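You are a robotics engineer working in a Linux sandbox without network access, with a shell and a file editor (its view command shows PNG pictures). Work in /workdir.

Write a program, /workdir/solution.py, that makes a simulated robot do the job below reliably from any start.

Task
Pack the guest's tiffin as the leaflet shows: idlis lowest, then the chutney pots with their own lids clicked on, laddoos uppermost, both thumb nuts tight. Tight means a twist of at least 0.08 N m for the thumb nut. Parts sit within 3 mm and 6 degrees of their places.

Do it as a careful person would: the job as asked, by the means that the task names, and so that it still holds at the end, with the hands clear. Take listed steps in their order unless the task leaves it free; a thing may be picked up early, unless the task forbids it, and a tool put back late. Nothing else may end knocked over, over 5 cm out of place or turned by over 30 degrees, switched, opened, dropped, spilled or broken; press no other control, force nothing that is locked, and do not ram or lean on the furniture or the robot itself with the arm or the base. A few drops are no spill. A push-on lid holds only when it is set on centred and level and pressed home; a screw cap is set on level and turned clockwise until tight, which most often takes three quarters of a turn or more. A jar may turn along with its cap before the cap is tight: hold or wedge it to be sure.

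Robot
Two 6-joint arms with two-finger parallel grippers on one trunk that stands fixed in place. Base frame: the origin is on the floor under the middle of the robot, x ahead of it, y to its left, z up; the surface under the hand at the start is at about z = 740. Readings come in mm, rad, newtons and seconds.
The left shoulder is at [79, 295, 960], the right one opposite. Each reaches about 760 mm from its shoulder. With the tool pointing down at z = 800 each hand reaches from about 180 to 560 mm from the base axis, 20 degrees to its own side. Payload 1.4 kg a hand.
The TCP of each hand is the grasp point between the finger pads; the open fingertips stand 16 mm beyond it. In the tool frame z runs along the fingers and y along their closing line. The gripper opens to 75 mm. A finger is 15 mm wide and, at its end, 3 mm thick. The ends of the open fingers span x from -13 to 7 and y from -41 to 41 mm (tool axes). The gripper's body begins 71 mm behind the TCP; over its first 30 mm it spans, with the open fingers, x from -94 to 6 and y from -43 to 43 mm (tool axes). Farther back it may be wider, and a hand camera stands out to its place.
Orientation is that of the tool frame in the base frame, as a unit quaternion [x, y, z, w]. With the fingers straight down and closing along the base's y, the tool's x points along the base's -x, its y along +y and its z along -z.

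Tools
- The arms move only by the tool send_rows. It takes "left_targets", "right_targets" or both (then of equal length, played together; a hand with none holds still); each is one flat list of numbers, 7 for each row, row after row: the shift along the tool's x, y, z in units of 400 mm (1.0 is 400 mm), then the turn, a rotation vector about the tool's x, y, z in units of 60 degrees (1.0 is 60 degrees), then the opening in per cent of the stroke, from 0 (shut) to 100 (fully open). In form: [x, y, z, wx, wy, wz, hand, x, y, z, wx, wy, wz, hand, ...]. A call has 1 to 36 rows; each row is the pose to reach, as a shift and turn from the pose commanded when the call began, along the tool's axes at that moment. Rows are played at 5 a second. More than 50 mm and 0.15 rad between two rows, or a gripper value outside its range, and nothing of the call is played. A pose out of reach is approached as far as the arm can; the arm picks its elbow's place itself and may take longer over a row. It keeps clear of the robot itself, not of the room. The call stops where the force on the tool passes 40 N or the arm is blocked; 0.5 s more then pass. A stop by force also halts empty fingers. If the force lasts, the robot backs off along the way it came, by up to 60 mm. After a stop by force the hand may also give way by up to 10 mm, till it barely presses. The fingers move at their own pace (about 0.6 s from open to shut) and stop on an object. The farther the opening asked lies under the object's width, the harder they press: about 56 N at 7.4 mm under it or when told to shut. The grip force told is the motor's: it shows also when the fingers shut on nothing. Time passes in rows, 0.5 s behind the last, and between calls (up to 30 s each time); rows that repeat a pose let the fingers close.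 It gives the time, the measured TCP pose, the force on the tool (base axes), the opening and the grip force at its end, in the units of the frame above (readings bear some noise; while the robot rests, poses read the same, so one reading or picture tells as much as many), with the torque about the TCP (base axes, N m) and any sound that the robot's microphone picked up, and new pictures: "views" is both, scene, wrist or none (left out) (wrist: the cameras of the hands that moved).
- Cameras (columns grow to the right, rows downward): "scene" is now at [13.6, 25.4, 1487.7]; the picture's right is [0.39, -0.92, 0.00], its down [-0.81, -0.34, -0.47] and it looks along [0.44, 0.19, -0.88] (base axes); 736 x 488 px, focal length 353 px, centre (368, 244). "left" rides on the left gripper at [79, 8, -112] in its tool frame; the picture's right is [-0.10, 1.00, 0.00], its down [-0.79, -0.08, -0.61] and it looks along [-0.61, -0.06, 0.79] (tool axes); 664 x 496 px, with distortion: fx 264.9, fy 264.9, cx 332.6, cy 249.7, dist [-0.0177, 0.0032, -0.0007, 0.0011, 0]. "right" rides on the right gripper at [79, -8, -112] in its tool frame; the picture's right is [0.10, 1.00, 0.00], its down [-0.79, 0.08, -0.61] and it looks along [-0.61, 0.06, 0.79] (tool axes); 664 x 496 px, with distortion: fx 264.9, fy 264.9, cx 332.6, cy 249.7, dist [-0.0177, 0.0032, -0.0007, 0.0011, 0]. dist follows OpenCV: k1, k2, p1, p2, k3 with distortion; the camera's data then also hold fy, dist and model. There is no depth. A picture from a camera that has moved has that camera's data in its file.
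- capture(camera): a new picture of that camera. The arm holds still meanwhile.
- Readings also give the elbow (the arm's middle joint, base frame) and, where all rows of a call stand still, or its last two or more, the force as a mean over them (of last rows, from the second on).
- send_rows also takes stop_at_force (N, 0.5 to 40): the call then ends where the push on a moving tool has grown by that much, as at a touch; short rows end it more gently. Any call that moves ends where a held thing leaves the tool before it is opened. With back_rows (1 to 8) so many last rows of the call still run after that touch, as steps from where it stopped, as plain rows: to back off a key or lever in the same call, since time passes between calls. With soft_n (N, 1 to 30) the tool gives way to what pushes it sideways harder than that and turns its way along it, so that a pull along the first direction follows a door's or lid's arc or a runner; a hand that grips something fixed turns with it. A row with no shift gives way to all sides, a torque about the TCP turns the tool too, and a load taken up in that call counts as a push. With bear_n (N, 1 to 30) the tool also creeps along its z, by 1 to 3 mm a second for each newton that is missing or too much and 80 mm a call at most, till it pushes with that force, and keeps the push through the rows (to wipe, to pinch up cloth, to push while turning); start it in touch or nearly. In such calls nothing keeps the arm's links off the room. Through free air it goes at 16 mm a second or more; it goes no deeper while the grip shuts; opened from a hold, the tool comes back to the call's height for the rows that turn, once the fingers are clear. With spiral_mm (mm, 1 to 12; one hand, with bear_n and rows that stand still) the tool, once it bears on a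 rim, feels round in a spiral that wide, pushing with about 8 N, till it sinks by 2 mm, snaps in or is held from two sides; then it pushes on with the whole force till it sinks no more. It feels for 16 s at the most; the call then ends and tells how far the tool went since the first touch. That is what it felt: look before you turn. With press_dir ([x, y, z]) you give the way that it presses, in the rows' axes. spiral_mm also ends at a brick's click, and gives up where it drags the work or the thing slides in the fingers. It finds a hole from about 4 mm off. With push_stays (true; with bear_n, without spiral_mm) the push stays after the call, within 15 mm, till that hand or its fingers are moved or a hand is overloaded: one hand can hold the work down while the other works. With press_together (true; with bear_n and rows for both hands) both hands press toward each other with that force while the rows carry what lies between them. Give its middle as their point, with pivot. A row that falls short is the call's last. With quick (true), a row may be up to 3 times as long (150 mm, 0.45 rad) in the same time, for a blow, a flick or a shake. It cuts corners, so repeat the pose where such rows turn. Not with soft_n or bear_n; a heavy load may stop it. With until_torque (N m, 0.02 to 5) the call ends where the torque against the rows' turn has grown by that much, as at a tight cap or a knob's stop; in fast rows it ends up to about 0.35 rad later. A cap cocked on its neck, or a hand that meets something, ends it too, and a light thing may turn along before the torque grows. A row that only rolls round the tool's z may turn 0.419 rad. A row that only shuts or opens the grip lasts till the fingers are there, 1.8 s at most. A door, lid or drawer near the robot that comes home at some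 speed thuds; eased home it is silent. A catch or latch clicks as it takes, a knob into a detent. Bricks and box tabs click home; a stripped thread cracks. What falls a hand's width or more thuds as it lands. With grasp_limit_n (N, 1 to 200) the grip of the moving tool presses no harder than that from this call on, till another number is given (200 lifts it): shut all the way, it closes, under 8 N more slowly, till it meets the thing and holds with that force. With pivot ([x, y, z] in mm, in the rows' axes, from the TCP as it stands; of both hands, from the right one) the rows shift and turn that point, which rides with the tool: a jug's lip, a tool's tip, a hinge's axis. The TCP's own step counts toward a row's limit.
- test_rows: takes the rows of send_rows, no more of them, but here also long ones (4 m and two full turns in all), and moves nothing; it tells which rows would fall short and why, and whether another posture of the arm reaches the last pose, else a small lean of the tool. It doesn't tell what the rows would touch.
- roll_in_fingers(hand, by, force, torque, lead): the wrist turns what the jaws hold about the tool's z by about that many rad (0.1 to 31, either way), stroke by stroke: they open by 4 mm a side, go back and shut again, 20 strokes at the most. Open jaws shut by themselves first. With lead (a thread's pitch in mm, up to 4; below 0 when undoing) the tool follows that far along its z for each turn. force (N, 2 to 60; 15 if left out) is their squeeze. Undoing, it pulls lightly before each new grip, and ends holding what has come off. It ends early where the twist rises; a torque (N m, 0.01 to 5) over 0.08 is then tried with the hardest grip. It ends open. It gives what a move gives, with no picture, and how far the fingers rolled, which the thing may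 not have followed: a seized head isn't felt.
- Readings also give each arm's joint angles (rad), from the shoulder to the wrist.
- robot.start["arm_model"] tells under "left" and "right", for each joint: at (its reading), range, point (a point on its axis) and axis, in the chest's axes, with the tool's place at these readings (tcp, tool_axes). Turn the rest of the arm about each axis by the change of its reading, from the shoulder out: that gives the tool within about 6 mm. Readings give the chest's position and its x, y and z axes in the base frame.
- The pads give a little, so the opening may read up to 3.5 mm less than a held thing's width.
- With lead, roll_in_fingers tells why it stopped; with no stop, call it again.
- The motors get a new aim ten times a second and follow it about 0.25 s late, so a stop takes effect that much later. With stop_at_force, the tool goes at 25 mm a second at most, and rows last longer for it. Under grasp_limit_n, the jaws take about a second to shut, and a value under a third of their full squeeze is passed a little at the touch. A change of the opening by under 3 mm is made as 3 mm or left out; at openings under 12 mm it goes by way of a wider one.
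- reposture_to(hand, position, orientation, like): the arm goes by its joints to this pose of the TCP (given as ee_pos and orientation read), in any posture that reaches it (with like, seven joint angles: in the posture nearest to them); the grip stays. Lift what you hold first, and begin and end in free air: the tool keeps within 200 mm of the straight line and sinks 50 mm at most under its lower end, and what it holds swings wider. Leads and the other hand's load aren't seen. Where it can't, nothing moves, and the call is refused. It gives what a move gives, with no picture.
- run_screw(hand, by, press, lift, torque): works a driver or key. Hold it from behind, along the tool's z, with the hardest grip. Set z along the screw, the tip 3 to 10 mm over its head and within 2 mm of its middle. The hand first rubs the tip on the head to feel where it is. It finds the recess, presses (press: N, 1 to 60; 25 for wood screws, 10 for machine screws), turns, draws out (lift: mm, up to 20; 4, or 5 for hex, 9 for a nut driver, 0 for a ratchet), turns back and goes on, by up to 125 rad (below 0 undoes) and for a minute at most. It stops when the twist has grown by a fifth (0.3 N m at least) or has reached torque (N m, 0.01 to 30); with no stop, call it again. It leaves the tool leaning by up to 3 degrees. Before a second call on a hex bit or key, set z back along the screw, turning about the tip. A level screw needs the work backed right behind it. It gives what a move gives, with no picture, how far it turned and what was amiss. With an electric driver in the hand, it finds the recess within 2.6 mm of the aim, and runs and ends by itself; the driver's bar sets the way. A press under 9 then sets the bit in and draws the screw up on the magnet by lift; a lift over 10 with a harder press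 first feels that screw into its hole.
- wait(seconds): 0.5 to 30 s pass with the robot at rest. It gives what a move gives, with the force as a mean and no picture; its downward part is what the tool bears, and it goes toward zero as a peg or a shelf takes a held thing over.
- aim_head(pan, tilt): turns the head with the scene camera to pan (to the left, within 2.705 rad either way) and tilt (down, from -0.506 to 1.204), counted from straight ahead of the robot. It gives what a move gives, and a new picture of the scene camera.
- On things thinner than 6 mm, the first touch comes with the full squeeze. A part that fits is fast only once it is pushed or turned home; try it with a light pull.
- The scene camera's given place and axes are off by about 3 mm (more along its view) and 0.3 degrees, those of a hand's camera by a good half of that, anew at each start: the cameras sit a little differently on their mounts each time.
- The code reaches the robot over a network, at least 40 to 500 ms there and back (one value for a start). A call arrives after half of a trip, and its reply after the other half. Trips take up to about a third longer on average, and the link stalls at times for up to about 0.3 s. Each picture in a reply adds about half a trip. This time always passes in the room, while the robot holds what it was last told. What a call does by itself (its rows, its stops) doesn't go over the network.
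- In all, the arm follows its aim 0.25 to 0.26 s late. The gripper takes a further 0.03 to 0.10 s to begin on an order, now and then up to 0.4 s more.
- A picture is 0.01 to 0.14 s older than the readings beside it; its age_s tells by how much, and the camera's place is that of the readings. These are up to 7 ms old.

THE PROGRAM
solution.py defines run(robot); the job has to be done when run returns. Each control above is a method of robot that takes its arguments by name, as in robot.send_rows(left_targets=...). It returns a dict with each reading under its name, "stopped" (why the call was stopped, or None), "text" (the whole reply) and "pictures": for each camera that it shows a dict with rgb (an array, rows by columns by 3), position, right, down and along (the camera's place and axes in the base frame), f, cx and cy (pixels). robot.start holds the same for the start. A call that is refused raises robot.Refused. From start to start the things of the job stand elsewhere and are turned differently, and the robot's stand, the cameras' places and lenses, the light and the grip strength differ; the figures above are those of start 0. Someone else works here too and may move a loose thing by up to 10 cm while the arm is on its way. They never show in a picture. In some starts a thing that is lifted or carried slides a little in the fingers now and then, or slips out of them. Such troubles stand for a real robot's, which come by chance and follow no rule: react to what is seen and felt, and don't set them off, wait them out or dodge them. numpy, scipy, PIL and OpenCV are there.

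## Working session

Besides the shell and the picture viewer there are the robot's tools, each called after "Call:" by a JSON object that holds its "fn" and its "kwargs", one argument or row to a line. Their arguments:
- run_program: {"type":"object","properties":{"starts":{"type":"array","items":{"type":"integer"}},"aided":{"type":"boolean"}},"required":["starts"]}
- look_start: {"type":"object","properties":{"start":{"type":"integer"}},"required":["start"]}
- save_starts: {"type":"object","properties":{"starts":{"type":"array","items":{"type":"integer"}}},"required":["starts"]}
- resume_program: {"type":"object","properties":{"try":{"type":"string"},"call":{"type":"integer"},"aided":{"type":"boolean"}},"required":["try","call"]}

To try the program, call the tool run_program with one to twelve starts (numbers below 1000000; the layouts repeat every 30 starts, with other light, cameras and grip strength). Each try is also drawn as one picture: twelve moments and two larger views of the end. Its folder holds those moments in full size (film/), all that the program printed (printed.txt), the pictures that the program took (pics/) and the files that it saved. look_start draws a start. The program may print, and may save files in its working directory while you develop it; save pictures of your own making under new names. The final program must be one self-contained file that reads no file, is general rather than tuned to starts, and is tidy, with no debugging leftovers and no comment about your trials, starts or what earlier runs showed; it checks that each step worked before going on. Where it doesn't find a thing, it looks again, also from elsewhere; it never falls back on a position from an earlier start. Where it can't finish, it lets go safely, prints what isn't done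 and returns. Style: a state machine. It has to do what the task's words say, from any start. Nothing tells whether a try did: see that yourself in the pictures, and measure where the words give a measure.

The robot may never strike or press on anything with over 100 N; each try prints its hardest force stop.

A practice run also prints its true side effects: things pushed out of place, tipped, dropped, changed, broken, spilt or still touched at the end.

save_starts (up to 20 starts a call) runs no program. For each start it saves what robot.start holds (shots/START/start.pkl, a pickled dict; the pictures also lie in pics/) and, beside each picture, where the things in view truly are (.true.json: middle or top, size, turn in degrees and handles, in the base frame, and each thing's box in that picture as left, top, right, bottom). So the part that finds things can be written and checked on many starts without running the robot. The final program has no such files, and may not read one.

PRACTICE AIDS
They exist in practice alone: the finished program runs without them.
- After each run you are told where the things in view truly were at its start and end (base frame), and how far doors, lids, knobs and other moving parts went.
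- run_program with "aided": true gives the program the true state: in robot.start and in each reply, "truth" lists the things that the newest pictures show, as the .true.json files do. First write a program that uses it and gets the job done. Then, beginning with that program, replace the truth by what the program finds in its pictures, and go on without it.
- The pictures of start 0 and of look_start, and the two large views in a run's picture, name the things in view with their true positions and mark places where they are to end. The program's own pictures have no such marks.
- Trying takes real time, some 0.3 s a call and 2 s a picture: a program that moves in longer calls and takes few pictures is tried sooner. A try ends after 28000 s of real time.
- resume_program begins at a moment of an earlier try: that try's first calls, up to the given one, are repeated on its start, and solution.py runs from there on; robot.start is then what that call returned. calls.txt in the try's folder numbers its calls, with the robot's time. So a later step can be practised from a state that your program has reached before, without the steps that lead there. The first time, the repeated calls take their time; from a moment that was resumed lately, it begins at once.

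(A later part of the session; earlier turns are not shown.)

```bash
cd /workdir; cat src/05_belief.py src/06_world.py
```

```text
# ------------------------------------------------------------------ estimation

class Belief:
    """A Kalman filter's joint covariance.  The estimates themselves live in their owners."""

    def __init__(self):
        self.P = np.zeros((0, 0))
        self.owners = []

    def enrol(self, owner, sigmas):
        start = len(self.P)
        owner.slot = slice(start, start + len(sigmas))
        self.P = np.pad(self.P, (0, len(sigmas)))
        self.owners.append(owner)
        self.loosen(owner, sigmas)

    def loosen(self, owner, sigmas):
        self.P[owner.slot, owner.slot] += np.diag(np.square(sigmas))

    def fade(self, owner, kept, sigmas):
        """Keeps only a share of what is known about an error that wanders."""
        self.P[owner.slot] *= kept
        self.P[:, owner.slot] *= kept
        self.loosen(owner, np.sqrt(1 - kept ** 2) * np.asarray(sigmas))

    def redefine(self, owner, slopes):
        """Makes an owner's error the given linear function of all errors."""
        self.P[owner.slot] = slopes @ self.P
        self.P[:, owner.slot] = self.P @ slopes.T

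    def surprises(self, measures):
        """For each measure (slopes, misfit), how badly it agrees with the belief and all the others."""
        H, misfit = np.vstack([m[0] for m in measures]), np.concatenate([m[1] for m in measures])
        weight = np.linalg.inv(H @ self.P @ H.T + np.eye(len(H)))
        pull, ends = weight @ misfit, np.cumsum([0] + [len(m[1]) for m in measures])
        return [pull[a:b] @ np.linalg.solve(weight[a:b, a:b], pull[a:b]) for a, b in zip(ends, ends[1:])]

    def update(self, measure):
        """Takes in a measurement of unit noise; measure() gives its slopes and misfit as things stand."""
        taken = np.zeros(len(self.P))
        for _ in range(3):
            H, misfit = measure()
            gain = np.linalg.solve(H @ self.P @ H.T + np.eye(len(H)), H @ self.P).T
            step = gain @ (misfit + H @ taken) - taken
            for owner in self.owners:
                owner.correct(step[owner.slot])
            taken += step
            if np.abs(step).max() < 0.5:
                break
        self.P -= gain @ H @ self.P
        self.P = (self.P + self.P.T) / 2


def spread(tilt, yaw, side, height):
    """Standard deviations of a twist, from degrees and mm."""
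    return np.array([tilt * DEG, tilt * DEG, yaw * DEG, side, side, height])


class Body:
    """A rigid body whose pose on its parent (or in the room) is uncertain."""

    def __init__(self, belief, parent, local, sigmas):
        self.belief, self.parent, self.local = belief, parent, local
        belief.enrol(self, sigmas)

    def correct(self, step):
        self.local = nudged(self.local, step)

    def pose(self):
        return self.local if self.parent is None else self.parent.pose() @ self.local

    def slopes(self):
        """How this body's twist in the room depends on all errors."""
        if self.parent is None:
            J, axes = np.zeros((6, len(self.belief.P))), np.eye(6)
        else:
            above = self.parent.pose()
            J, axes = lever(above[:3, :3] @ self.local[:3, 3]) @ self.parent.slopes(), in_axes(above)
        J[:, self.slot] += axes
        return J

    def seen_from(self, other):
        """This body's pose in the axes of another, and the slopes of that."""
        mine = self.pose()
        if other is None:
            return mine, self.slopes()
        theirs = other.pose()
        J = self.slopes() - lever(mine[:3, 3] - theirs[:3, 3]) @ other.slopes()
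        return inverse(theirs) @ mine, in_axes(theirs).T @ J

    def doubt(self, other=None):
        """Standard deviations of this body's twist in the axes of another."""
        J = self.seen_from(other)[1]
        return np.sqrt(np.sum(J @ self.belief.P * J, axis=1))

    def pass_to(self, parent, sigmas):
        """Rides on another parent from now on; the change may have shifted it."""
        self.local, J = self.seen_from(parent)
        self.parent = parent
        self.belief.redefine(self, J)
        self.belief.loosen(self, sigmas)

    def reset(self, parent, local, sigmas):
        self.parent, self.local = parent, local
        self.belief.fade(self, 0.0, sigmas)

    def loosen(self, sigmas, pivot):
        """Allows for a turn about a point (parent's axes), and for a shift."""
        root = lever(self.local[:3, 3] - pivot) * sigmas
        self.belief.P[self.slot, self.slot] += root @ root.T


class Linkage:
    """Tells where an arm's tool truly is: its joints are off their zeros, sag and have play.

    The errors are six joint offsets, the sag of three joints, the swivel's play, and the base's lean and shift.
    """

    PLAY = 0.12 * DEG
    WRIST_LEVER = 250.0     # the readings make up for most of the way that the wrist strays
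    USUAL = np.r_[np.array([0, 0, 0, 0, 0, 0, 0.38, 0.95, 0, 0.1, 0, -0.7]) * DEG, 0, 0, 1]
    SIGMAS = np.r_[np.array([0.35, 0.4, 0.4, 2.8, 2.1, 2.4, 0.12, 0.3, 0.4, 0.03, 0.2, 0.4]) * DEG, 3.5, 4.0, 2.0]

    def __init__(self, belief, chain):
        self.belief, self.chain = belief, chain
        self.errors = self.USUAL
        self.q, self.reading, self.flank, self.memo = chain.at, chain.tool, 0.0, None
        belief.enrol(self, self.SIGMAS)

    def correct(self, step):
        self.errors, self.memo = self.errors + step, None

    def read(self, q, reading):
        swing = self.chain.angles(reading)[0] - self.chain.angles(self.reading)[0]
        self.flank = np.clip(self.flank - swing / self.PLAY, -1, 1)
        self.q, self.reading, self.memo = q, reading, None

    def bent(self, q, reading):
        """The true pose for a reading, and how its twist depends on the errors."""
        nominal, points, axes = self.chain.frames(q)
        loads = np.sum(np.cross(carry(nominal, GRIPPER_MIDDLE) - points, -UP) * axes, axis=1) / 300
        at_joints, at_base = np.zeros((2, 6, len(self.errors)))
        at_joints[:, :10] = np.c_[np.eye(6), np.diag(loads)[:, [1, 3, 4]], np.eye(6)[0] * self.flank]
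        at_base[[0, 1, 3, 4, 5], 10:] = np.eye(5)
        at_joints[0, 4], at_base[3, 3] = 0.28, self.WRIST_LEVER
        true, points, axes = self.chain.frames(q + at_joints @ self.errors)
        true, base = true @ inverse(nominal) @ reading, pose(np.eye(3), self.chain.base)
        turning = np.c_[axes, np.cross(axes, true[:3, 3] - points)].T
        J = turning @ at_joints + lever(true[:3, 3] - self.chain.base) @ at_base
        return nudged(base, at_base @ self.errors) @ inverse(base) @ true, J

    def postures(self, poses):
        """For any array of true poses, the joint angles as they truly are and as they will read."""
        moved = np.array(poses)
        moved[..., :3, 3] -= self.errors[12:] + [self.WRIST_LEVER * self.errors[3], 0, 0]
        return np.array([self.chain.solve(poses), self.chain.solve(moved) - self.errors[:6]])

    def straying(self, poses):
        """How far the elbow is off its reading there; this grows as the arm stretches out."""
        true, read = self.postures(poses)[..., 2]
        return np.nan_to_num(true - read, nan=0.4)

    def reading_for(self, true):
        """What the arm must read for its tool to be truly at this pose."""
        reading = true
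        for _ in range(3):
            q = self.chain.solve(reading)
            if np.isnan(q).any():
                break
            reading = reading @ inverse(self.bent(q, reading)[0]) @ true
        return reading

    def pose(self):
        self.memo = self.memo or self.bent(self.q, self.reading)
        return self.memo[0]

    def slopes(self):
        self.pose()
        J = np.zeros((6, len(self.belief.P)))
        J[:, self.slot] = self.memo[1]
        return J


# ------------------------------------------------------------------ the table and what is on it

LYING = spread(0.1, 10, 15, 0.2)
WANDER = spread(0.09, 0.09, 0.35, 0.35)
SLIDING = spread(5, 5, 3, 3) * [1, 1, 1, 1, 0.3, 1]
TRUSTED, SURE, AT_ODDS = 0.55, 0.75, 30.0


class Thing(Body):
    def __init__(self, belief, kind):
        super().__init__(belief, None, np.eye(4), LYING)
        self.kind = kind
        self.exposed = 0.0      # share of its outline that the last picture should have shown
        self.doubted = False    # it was not seen where it should have been
        self.pinch = None       # where it is held, tool axes
        self.failed_grasps = []
        self.turns = 0.0        # of a nut on its thread

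    @property
    def held(self):
        return self.parent is not None and not isinstance(self.parent, Thing)

    @property
    def loose(self):
        return self.parent is None

    def jolt(self, share=1.0):
        """Allows for this thing's having been bumped, or having slid in the fingers."""
        if self.held:
            self.loosen(share * (SLIDING if self.kind.skin is None else SLIDING * [0.3, 0.5, 0, 1, 1, 1]), self.pinch)
        elif self.loose:
            self.belief.loosen(self, share * spread(0, 5, 8, 0))
        else:
            guided = self.parent.kind is not TIN
            self.belief.loosen(self, share * (spread(0, 0.3, 0.3, 0) if guided else spread(0, 0, 3, 0)))
            self.parent.jolt(share if guided else 0.5 * share)

    def put_on(self, base):
        """Takes it that this thing was let go on another, or on the table, and may have settled."""
        placed = self.pose()
        if base is None:
            floor = TRAY_Z if self.kind.food and placed[2, 3] > (TABLE_Z + TRAY_Z) / 2 else TABLE_Z
            return self.reset(None, pose(rot_z(yaw_of(placed)), [*placed[:2, 3], floor]), spread(0.1, 3, 3, 0.2))
        if base.kind is TIN:
            x, y, _ = carry(inverse(base.pose()), placed[:3, 3])
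            return self.reset(base, pose(np.eye(3), [x, y, TIN_FLOOR]), spread(0.2, 0, 2.0, 0.4))
        self.pass_to(base, spread(2, 1.5, 1.5, 1.5) if self.kind.skin is None else spread(0.5, 0, 2.0, 1.0))
        if self.kind.skin is not None:
            self.local = pose(np.eye(3), self.local[:3, 3])

    def align_with(self, place):
        """Of a part's two like ends, calls that one its first which points the way of `place`."""
        if self.local[:3, 0] @ place[:3, 0] < 0:
            self.local = self.local @ pose(rot_z(np.pi), np.zeros(3))

    def seat(self, place):
        """Takes it that the rods hold this thing right at its place."""
        self.reset(self.parent, place, spread(0.15, 0.4, 0.4, 0.4))

    def hides(self, eye, points):
        """Which of these points (base frame) this thing covers for an eye above them."""
        back = inverse(self.pose())
        points, rays = carry(back, points), carry(back, eye) - carry(back, points)
        rays /= norm(rays)[:, None]
        z, climb = points[:, 2], rays[:, 2]
        hidden = np.zeros(len(points), bool)
        for x, bore, radius, low, high, rounding in self.kind.drums:
            start, flat = points[:, :2] - [x, 0], rays[:, :2]
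            a, b = np.sum(flat * flat, axis=1) + 1e-9, np.sum(start * flat, axis=1)
            room = b * b - a * (np.sum(start * start, axis=1) - (radius + 0.7 - 0.15 * rounding) ** 2)
            near, far = ((-b + sign * np.sqrt(np.maximum(room, 0))) / a for sign in (-1, 1))
            entry = np.where((norm(start) < bore) & (z > low), far, np.maximum(near, 4))
            hidden |= (room > 0) & (far > 4) & (z + entry * climb < high - 0.2 * rounding) & (z + far * climb > low)
        return hidden


def opened(mask, size):
    """What remains of a region of the plan when all that is narrower than `size` is taken away."""
    return cv2.morphologyEx(mask.astype(np.uint8), cv2.MORPH_OPEN, square(size)) > 0


def distance_to(mask):
    """The distance from a region of the plan, negative within it."""
    outside, inside = (cv2.distanceTransform(m.astype(np.uint8), cv2.DIST_L2, 5) for m in (~mask, mask))
    return np.clip(CELL * (outside - inside), -200, 200)


def hull_of(xy):
    mask = np.zeros(PLAN.shape[:2], np.uint8)
    if len(xy):
        cv2.fillConvexPoly(mask, cv2.convexHull(np.round(cells(xy)).astype(np.int32)), 1)
    return mask > 0


class Room:
    """The fixed things on and around the table, as the head sees them.

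    Large pale things (walls, leaflets) count as tall and may lean away; others count as low.
    """

    def __init__(self):
        self.bare, self.green, self.pale = np.zeros((3, *PLAN.shape[:2]), bool)
        self.tall, self.low, self.tray = np.full((3, *PLAN.shape[:2]), 200, np.float32)
        self.front, self.eye = PLAN[0, 0, 0], None

    def take_in(self, picture, lens):
        colours, shown = plan_view(picture, lens, TABLE_Z + 5)
        self.bare |= shown & (likeness(colours, "table") > 0.5) & (colours.mean(axis=2) > 40)
        self.green |= shown & (likeness(colours, "tray") > 0.5)
        self.pale |= shown & (colours[..., 2] > 1.07 * colours[..., 0]) & (colours.mean(axis=2) > 60)
        self.eye = lens[:3, 3]

    def work_out(self, things):
        """Makes the maps of distances, leaving out what the known things hide."""
        for thing in things:
            for solid in [solid for solid in thing.kind.drums if solid[2] > ROD_RADIUS]:
                points = carry(thing.pose(), skin_of([solid], 8.0))
                shadow = self.eye + (points - self.eye) * (self.eye[2] - TABLE_Z) / (self.eye[2] - points[:, 2:])
                self.bare |= hull_of(np.vstack([points, shadow])[:, :2])
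        _, labels, stats, _ = cv2.connectedComponentsWithStats(opened(self.green, 8).astype(np.uint8))
        tray = hull_of(PLAN[(labels > 0) & (stats[labels, cv2.CC_STAT_AREA] * CELL ** 2 > 8000)])
        solid = ~opened(self.bare, 22) & (distance_to(tray) > 12)
        share = (~solid).mean(axis=1)
        first = np.argmax(share > 0.6 * share.max())
        solid[:first + 8] = opened(solid, 60)[first + 8]
        solid = opened(solid, 20)
        tall = opened(solid & ~opened(~self.pale, 70), 110)
        self.front = PLAN[first, 0, 0]
        self.tall, self.low, self.tray = distance_to(tall), distance_to(solid), distance_to(tray)

    def gaps(self, points):
        """How far points are from the robot's stand, from the fixed things and from the tray's rim."""
        x, y, z = points.T
        height, at = z - TABLE_Z, cells(points[:, :2])
        return np.minimum.reduce([np.maximum(x - 150, z - 925), x - 90,
                                  sample(self.tall, cells(np.c_[x - 0.6 * height, y])) + 8,
                                  np.maximum(sample(self.low, at) + 0.3 * height, height - 110),
                                  np.maximum(np.abs(sample(self.tray, at) + 4) - 4, height - 10)])

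    def free(self, points):
        """How far within the bare table these places lie, or within the tray if they are at its height."""
        at = cells(points[..., :2])
        table = np.minimum.reduce([points[..., 0] - self.front, sample(self.low, at), sample(self.tray, at)])
        return np.where(points[..., 2] > TABLE_Z + 2, -sample(self.tray, at) - 6, table)
< truncated lines 328-348 >
...flat parts on it, lowest first."""
        parts = [thing for thing in self.things if thing.kind.skin is None and isinstance(thing.parent, Thing)]
        return self.of_kind(FRAME) + sorted(parts, key=lambda part: part.local[2, 3])

    def lose(self, thing):
        self.things.remove(thing)
        self.missing.append(thing)
        thing.reset(None, thing.pose(), LYING)

    def join(self, pot, cap):
        """From now on a pot and its lid are one thing."""
        self.things.remove(cap)
        pot.kind, pot.local = CLOSED[pot.kind], shifted(pot.local, cap.local[:3, 3] * [1, 1, 0])
        pot.put_on(pot.parent)

    def measure(self, camera, body, sighting):
        placed, J = body.seen_from(camera)
        return sighting.root @ J, sighting.pull - sighting.root @ twist_between(sighting.placed, placed)

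    def take_in(self, camera, pairs):
        """Updates the belief with pairs of a body and its sighting."""
        def measure():
            slopes, misfits = zip(*(self.measure(camera, *pair) for pair in pairs))
            return np.vstack(slopes), np.concatenate(misfits)
        if pairs:
            self.belief.update(measure)

    def in_plain_view(self, camera, kind, placed, things):
        """A test for points (camera axes) of a part at this pose: that none of these things covers them."""
        lens = camera.pose()
        way = placed[:3, 3] - lens[:3, 3]
        between = [other for other in things if norm(np.cross(other.pose()[:3, 3] - lens[:3, 3], way)) / norm(way)
                   < other.kind.radius + kind.radius + other.kind.height + kind.height]

        def visible(points):
            points = carry(lens, points)
            return ~np.any([np.zeros(len(points), bool)] + [other.hides(lens[:3, 3], points) for other in between], axis=0)
        return visible

    def uncovered(self, camera, thing):
        others = [other for other in self.things if other is not thing or thing.kind.skin is None]
        return self.in_plain_view(camera, thing.kind, thing.pose(), others)

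    def slack(self, camera, thing):
        """A thing's pose in a camera's axes, and generously how far it may be off."""
        placed, J = thing.seen_from(camera)
        root = in_axes(inverse(camera.pose())) * spread(0.3, 0.5, 1.0, 1.0)
        return placed, 2 * J @ self.belief.P @ J.T + root @ root.T

    def orient(self, picture, camera):
        """Finds how a camera that is not yet calibrated looks at the known things."""
        contours = []
        for thing in self.things:
            placed = thing.seen_from(camera)[0]
            if 60 < placed[2, 3] and norm(placed[:3, 3]) < 520:
                points, _, normals, seen = in_view(picture, thing.kind, placed, None)
                some = slice(None, None, 1 + len(points) // 24)
                if seen > 0.5:
                    contours.append((thing.kind.colour, carry(placed, points[some]), normals[some]))
        if contours:
            J = in_axes(camera.pose()).T @ camera.slopes()
            return seek(picture, contours, np.zeros(3), 1.5 * J @ self.belief.P @ J.T, 700)
        return np.zeros(6)

    def tin_around(self, thing):
        for tin in self.of_kind(TIN) if thing.kind.skin is not None else []:
            x, y, z = carry(inverse(tin.pose()), thing.pose()[:3, 3])
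            if np.hypot(x, y) < TIN_RADIUS and 0 < z < TIN_TOP:
                return tin

    def mirrored(self, camera, thing):
        """Whether a thing is seen against the inside of a tin's wall, whose reflections falsify its outline."""
        way = camera.pose()[:3, 3] - thing.pose()[:3, 3]
        slant = 17 * DEG if thing.kind is IDLI else 37 * DEG    # white on steel shows only from straight above
        return self.tin_around(thing) and (thing.held or way[2] < np.cos(slant) * norm(way))

    def glancing(self, camera, thing):
        """Whether a thing is seen at too flat an angle for its distance to be sure of it."""
        way = camera.pose()[:3, 3] - carry(thing.pose(), thing.kind.face * UP)
        return not thing.held and unit(way)[2] < min(norm(way) / 700, 0.5)

    def telling(self, thing):
        """The least share of a thing's outline that tells where it is."""
        return 0.75 if thing.kind is IDLI and self.tin_around(thing) else 0.25

    def recognise(self, picture, thing, placed, slack, visible, least):
        looks = thing.kind.in_shade if self.tin_around(thing) else thing.kind
        sighting = fit(picture, HELD_TIN if thing.held and looks is TIN else looks, placed, slack, visible)
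        if sighting and sighting.support > least and sighting.seen > self.telling(thing) and sighting.ends > 0.42:
            if sighting.fill > 0.25 or sighting.support > 0.9 or not thing.loose:
                return sighting

    def follow(self, picture, camera):
        """Refines all things that a picture shows; gives the sightings that agree with each other."""
        lost_bearings = adrift(camera)
        turned_by = nudged(np.eye(4), self.orient(picture, camera)) if lost_bearings else np.eye(4)
        found = {}
        for thing in self.things:
            placed, slack = self.slack(camera, thing)
            if lost_bearings:
                placed, slack = turned_by @ placed, np.diag(spread(1.5, 1.5, 5, 5) ** 2)
            visible = None if lost_bearings else self.uncovered(camera, thing)
            edge_on = thing.kind.skin is None and self.glancing(camera, thing)
            unseen = placed[2, 3] < 40 or edge_on or self.mirrored(camera, thing)
            thing.exposed = 0.0 if unseen else in_view(picture, thing.kind, placed, visible)[3]
            if thing.exposed < self.telling(thing) - 0.05:
                thing.exposed = 0.0
            elif sighting := self.recognise(picture, thing, placed, slack, visible, TRUSTED):
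                found[thing] = sighting
        while found:
            surprises = self.belief.surprises([self.measure(camera, *pair) for pair in found.items()])
            if max(surprises) < AT_ODDS:
                break
            del found[list(found)[np.argmax(surprises)]]
        if lost_bearings and len(found) < max(3, sum(thing.exposed > 0.7 for thing in self.things) / 2):
            return {}
        self.take_in(camera, list(found.items()))
        self.account_for_rest(picture, camera, found)
        return found

    def account_for_rest(self, picture, camera, found):
        """Adds what is found a little off its place, and doubts what should have shown and does not."""
        tiffin = self.tiffin()
        for thing in sorted(set(self.things) - set(found), key=lambda thing: -thing.exposed * thing.kind.radius):
            ends = [found[part].ends for part in tiffin if part in found]
            pinned = (thing in tiffin or thing.kind is NUT and thing.parent in tiffin) and max(ends, default=0) > 0.75
            if thing.exposed < 0.35 or pinned or (self.tin_around(thing) and not ends):
                continue
            if self.glancing(camera, thing):
                thing.exposed = 0.0
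            elif sighting := self.trace(picture, camera, thing):
                found[thing] = sighting
            elif thing.kind.skin is not None and hinted(picture, thing.kind, thing.seen_from(camera)[0]):
                thing.exposed = 0.0
        for group in [tiffin] + [[thing] for thing in self.things if thing not in tiffin]:
            seen = set(group) & set(found)
            if seen or any(thing.exposed > 0.7 for thing in group):
                group[0].doubted = not seen

    def seek_near(self, picture, camera, thing):
        return self.recognise(picture, thing, *self.slack(camera, thing), self.uncovered(camera, thing), SURE)

    def trace(self, picture, camera, thing):
        """Looks for a thing a little way off its place."""
        calm = self.belief.P.copy()
        thing.jolt()
        sighting = self.seek_near(picture, camera, thing)
        if sighting and sighting.seen > 0.35 and self.belief.surprises([self.measure(camera, thing, sighting)])[0] < AT_ODDS:
            self.take_in(camera, [(thing, sighting)])
            return sighting
        self.belief.P = calm

    def discover(self, picture, camera, wanted, least=SURE):
        """Looks all over a picture for things that are missing or are not where they were."""
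        lens, wanted, found = camera.pose(), list(wanted), {}
        root = in_axes(inverse(lens)) * spread(0.4, 8, 5, 3)

        def lying_at(placed):
            return [thing for thing in self.things if not thing.held and footprint(thing.kind, thing.pose(), placed[:2, 3], 5)]

        tiffin = self.tiffin()
        if len(tiffin) > 1 and tiffin[0] in wanted:
            wanted.remove(tiffin[0])
            found.update(self.relocate(picture, camera))
        others = [thing for thing in self.things if thing not in wanted]
        sightings = []
        for kind in dict.fromkeys(thing.kind for thing in wanted):
            for placed in candidates(picture, lens, kind, kind.floor):
                if not set(lying_at(placed)) & set(others) and lies_free(picture, kind, inverse(lens) @ placed) > 0.4:
                    sightings.append(fit(picture, kind, inverse(lens) @ placed, root @ root.T,
                                         self.in_plain_view(camera, kind, placed, others)))
        for sighting in sorted(filter(None, sightings), key=lambda s: -merit(picture, s)):
            placed = lens @ sighting.placed
            placed = pose(rot_z(yaw_of(placed)), [*placed[:2, 3], floor_under(picture, sighting)])
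            ways = {thing: 150.0 if thing in self.missing else norm(thing.pose()[:3, 3] - placed[:3, 3])
                    for thing in wanted if thing.kind is sighting.kind}
            thing = min(ways, key=ways.get, default=None)
            if not thing or ways[thing] > 230 or merit(picture, sighting) < least or not set(lying_at(placed)) <= set(wanted):
                continue
            for other in lying_at(placed):
                self.lose(other)
            if thing in self.missing:
                self.missing.remove(thing)
                self.things.append(thing)
            wanted.remove(thing)
            thing.reset(None, placed, LYING)
            thing.doubted, found[thing] = False, sighting
            self.take_in(camera, [(thing, sighting)])
        return found

    def relocate(self, picture, camera):
        """Looks all over a picture for the tiffin, which shows best by its uppermost tin or its lid."""
        frame, *_, top = [part for part in self.tiffin() if part.kind is not HANDLE]
        was, rest = frame.local, [thing.pose()[:2, 3] for thing in self.of_kind(top.kind) if thing.loose]
        for placed in candidates(picture, camera.pose(), top.kind, top.pose()[2, 3]):
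            if norm(placed[:2, 3] - was[:2, 3]) < 130 and all(norm(placed[:2, 3] - at) > 80 for at in rest):
                frame.local = pose(rot_z(wrap(yaw_of(placed) - yaw_of(was), np.pi)) @ was[:3, :3], [*placed[:2, 3], was[2, 3]])
                if sighting := self.trace(picture, camera, top):
                    frame.doubted = False
                    return {top: sighting}
                frame.local = was
        return {}

    def rummage(self, picture, camera, tin):
        """Looks for missing things on the floor of a tin."""
        found = {}
        for thing in [thing for thing in self.missing if thing.kind.skin is not None]:
            taken = [other.pose()[:3, 3] for other in self.things if other.parent is tin]
            for spot in [np.zeros(3), *arc(0, 0, 24, spacing=18)[:, :3]]:
                thing.reset(tin, pose(np.eye(3), spot + TIN_FLOOR * UP), spread(0.5, 0, 6, 1))
                sighting = not self.mirrored(camera, thing) and self.seek_near(picture, camera, thing)
                if not sighting or sighting.seen < 0.5 or (sighting.fill < 0.25 and thing.kind is not IDLI):
                    continue
                if all(norm(carry(camera.pose(), sighting.placed[:3, 3]) - at) > 28 for at in taken):
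                    self.missing.remove(thing)
                    self.things.append(thing)
                    self.take_in(camera, [(thing, sighting)])
                    thing.doubted, found[thing] = False, sighting
                    break
        return found

    def unaccounted(self):
        return self.missing + [thing for thing in self.things if thing.doubted and thing.loose]


class Hand:
    """The estimate of where one gripper and its camera truly are."""

    def __init__(self, world, start, side):
        self.world, self.side = world, side
        self.chain = Chain(start, side)
        self.linkage = Linkage(world.belief, self.chain)
        self.tool = Body(world.belief, self.linkage, np.eye(4), WANDER)
        mount = inverse(self.chain.tool) @ Picture(start["pictures"][side], np.ones(3)).given
        self.camera = Body(world.belief, self.tool, mount, spread(0.2, 0.2, 1.6, 1.6))
        self.width, self.whites = STROKE, []

    @property
    def calibrated(self):
        return not adrift(self.camera)

    def read(self, reply):
        reading = pose(Rotation.from_quat(reply[self.side + "_orientation"]).as_matrix(), reply[self.side + "_ee_pos"])
        moved = twist_between(self.linkage.reading, reading)
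        way = norm(moved[3:]) + 200 * norm(moved[:3])
        self.width = reply[self.side + "_width"]
        if way > 0.6:
            self.linkage.read(np.array(reply[self.side + "_joint angles"])[Chain.MOVING], reading)
            kept = 0.93 * np.exp(-way / 200)
            self.tool.local = blend(np.eye(4), self.tool.local, kept)
            stretched = 1 + min(self.linkage.straying(self.linkage.pose()) / 0.13, 3) ** 2
            self.world.belief.fade(self.tool, kept, WANDER * np.repeat([1, stretched], 3))

    def picture(self, reply):
        """The hand camera's picture; its first pictures, from high above, tell the table's colour."""
        if len(self.whites) < 5:
            self.whites.append(Picture(reply["pictures"][self.side]).white)
        picture = Picture(reply["pictures"][self.side], np.median(self.whites, axis=0))
        picture.hide_hand(inverse(self.camera.local), self.width)
        return picture

    def find_fingers(self, picture):
        """Learns how the camera sits from the outline of the fully open fingers."""
        sighting = fit(picture, FINGERS, inverse(self.camera.local), np.diag(spread(0.2, 0.2, 2, 2) ** 2))
        if sighting and sighting.support > 0.7:
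            self.world.take_in(self.camera, [(self.tool, sighting)])


class Head:
    def __init__(self, world):
        self.world = world
        self.neck = Body(world.belief, None, np.eye(4), np.zeros(6))
        self.camera = Body(world.belief, self.neck, np.eye(4), spread(0.3, 0.3, 2.5, 4.0))

    def picture(self, reply):
        picture = Picture(reply["pictures"]["scene"])
        self.neck.reset(None, picture.given, spread(0.05, 0.05, 0.5, 0.5))
        return picture
```

```bash
cd /workdir; sed -n 175,207p src/03_shapes.py; sed -n 1,62p src/04_vision.py; sed -n 140,168p src/06_world.py
```

```text
    for (low, high), spacing in zip(HAND_BOXES, (9, 12, 25, 9, 10)):
        grid = np.stack(np.meshgrid(*(np.linspace(a, b, int((b - a) / spacing) + 2) for a, b in zip(low, high))), -1)
        points.append(grid[np.any((grid == low) | (grid == high), axis=-1)])
    return np.vstack(points)


class Shape:
    """An arm's bulk: its hand at one opening, and what that holds."""

    def __init__(self, hand, width, load=None):
        self.chain, self.width = hand.chain, width
        self.mirror = np.array([1, 1 if hand.side == "left" else -1, 1])
        self.points = hand_points(round(width)) * self.mirror
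        if load is not None:
            self.points = np.vstack([self.points, carry(load.local, load.kind.bulk)])

    def distances(self, tool, points):
        """The distances of points in the room from the solid hand, wrist and forearm."""
        local = carry(inverse(tool), points) * self.mirror
        x, y, z = local.T
        back, thickness = (np.interp(-z, -FINGER[:, 0], column) for column in FINGER.T[1:])
        y = np.abs(y) - self.width / 2
        finger = np.maximum([back - x, -y, z - FINGER_END], [x - FINGER_X, y - thickness, FINGER[-1, 0] - z]).T
        beyond = np.array([finger] + [np.maximum(low - local, local - high) for low, high in (*HAND_BOXES, PALM)])
        least = (norm(np.maximum(beyond, 0)) + np.minimum(beyond.max(axis=-1), 0)).min(axis=0)
        if tool[2, 3] - 240 * tool[2, 2] < points[:, 2].max() + 130 and np.isfinite(q := self.chain.solve(tool)).all():
            _, joints, axes = self.chain.frames(q)
            for start, end, radius in ((joints[2], joints[3], FOREARM_RADIUS),
                                       (joints[4], joints[4] + 35 * axes[4], WRIST_MOTOR_RADIUS)):
                least = np.minimum(least, norm(points - np.linspace(start, end, 12)[:, None]).min(axis=0) - radius)
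        return least




# ------------------------------------------------------------------ pictures

# For each colour: its hue (blueness + j greenness, relative to the table) and how far that may be off.
HUES = {"table": (0j, 0.06), "tray": (0.2 + 0.57j, 0.13), "steel": (0.29 - 0.03j, 0.11), "white": (0.14 - 0.02j, 0.07),
        "orange": (-1.02 + 0.13j, 0.1), "brass": (-0.6 + 0.17j, 0.09), "salmon": (-0.66 - 0.25j, 0.07),
        "red": (-1.02 - 0.59j, 0.11), "olive": (-0.03 + 0.43j, 0.09), "green": (0.3 + 0.6j, 0.09)}
# The weights of red, green and blue that make its edges stand out, and that of an edge of any sort.
EDGES = {"dark": (-0.1, -0.1, -0.1, 0), "steel": (-1, 0, 1, 0.1), "white": (0, 0, 0, 0.3),
         "orange": (0.4, 0, -0.4, 0.1), "brass": (0.5, 0, -0.5, 0.1),
         "salmon": (0.6, -0.6, 0, 0.18), "red": (0.6, -0.6, 0, 0.18),
         "olive": (-0.35, 0.7, -0.35, 0.18), "green": (-0.35, 0.7, -0.35, 0.18)}


def sample(image, uv):
    """Bilinear values of an image at points of any array shape."""
    flat = np.asarray(uv, np.float32).reshape(-1, 2)
    padded = np.resize(flat, (-(-len(flat) // 512), 512, 2))
    values = cv2.remap(image, padded, None, cv2.INTER_LINEAR, borderMode=cv2.BORDER_REPLICATE)
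    return values.reshape(-1, *image.shape[2:])[:len(flat)].reshape(uv.shape[:-1] + image.shape[2:])


def step_up(values, low, high):
    return np.clip((values - low) / (high - low), 0, 1)


class Picture:
    """One picture with its lens, its colours relative to the table's, and what the hand hides."""

    def __init__(self, data, white=None):
        self.rgb = np.asarray(data["rgb"], np.float32)
        self.focal = np.array([data["f"], data.get("fy", data["f"])], float)
        self.middle = np.array([data["cx"], data["cy"]], float)
        self.lens = np.array(data.get("dist", np.zeros(5)), float)
        axes = Rotation.from_matrix(np.c_[data["right"], data["down"], data["along"]])
        self.given = pose(axes.as_matrix(), data["position"])
        self.size = np.array(self.rgb.shape[1::-1])
        self.hidden = np.zeros(self.rgb.shape[:2], np.uint8)
        self.white = self.table_colour() if white is None else white
        self.colours = cv2.GaussianBlur(self.rgb, (0, 0), 0.7) / self.white.astype(np.float32)
        self.light = self.colours.mean(axis=2)

    def project(self, points):
        """Pixels of points given in the camera's axes."""
        depth = np.maximum(points[..., 2], 0.3 * norm(points))
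        x, y = points[..., 0] / depth, points[..., 1] / depth
        k1, k2, p1, p2, k3 = self.lens
        r2 = x * x + y * y
        gain = 1 + r2 * (k1 + r2 * (k2 + r2 * k3))
        bent = np.stack([x * gain + 2 * p1 * x * y + p2 * (r2 + 2 * x * x),
                         y * gain + 2 * p2 * x * y + p1 * (r2 + 2 * y * y)], axis=-1)
        return bent * self.focal + self.middle

    def shows(self, uv):
        inside = np.all((uv > 3) & (uv < self.size - 4), axis=-1)
        return inside & (sample(self.hidden, uv) == 0)

    def hide(self, points, margin=4):
        """Marks the convex body around these points (camera axes) as hiding what is behind it."""
        hull = cv2.convexHull(np.round(self.project(points)).astype(np.int32))
        cv2.fillConvexPoly(self.hidden, hull, 255)
    def free(self, points):
        """How far within the bare table these places lie, or within the tray if they are at its height."""
        at = cells(points[..., :2])
        table = np.minimum.reduce([points[..., 0] - self.front, sample(self.low, at), sample(self.tray, at)])
        return np.where(points[..., 2] > TABLE_Z + 2, -sample(self.tray, at) - 6, table)


def adrift(camera):
    """Whether too little is known of a camera's axes to look for each thing by itself."""
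    return norm(camera.doubt()[:3]) > 1.2 * DEG


class World:
    """All that is known of the things, and the means to learn more from a picture."""

    def __init__(self):
        self.belief = Belief()
        self.things = []
        self.missing = [Thing(self.belief, kind) for kind in KINDS for _ in range(kind.count)]
        self.room = Room()

    def of_kind(self, kind):
        return [thing for thing in self.things if thing.kind is kind]

    def tiffin(self):
        """The frame and the flat parts on it, lowest first."""
        parts = [thing for thing in self.things if thing.kind.skin is None and isinstance(thing.parent, Thing)]
        return self.of_kind(FRAME) + sorted(parts, key=lambda part: part.local[2, 3])
```

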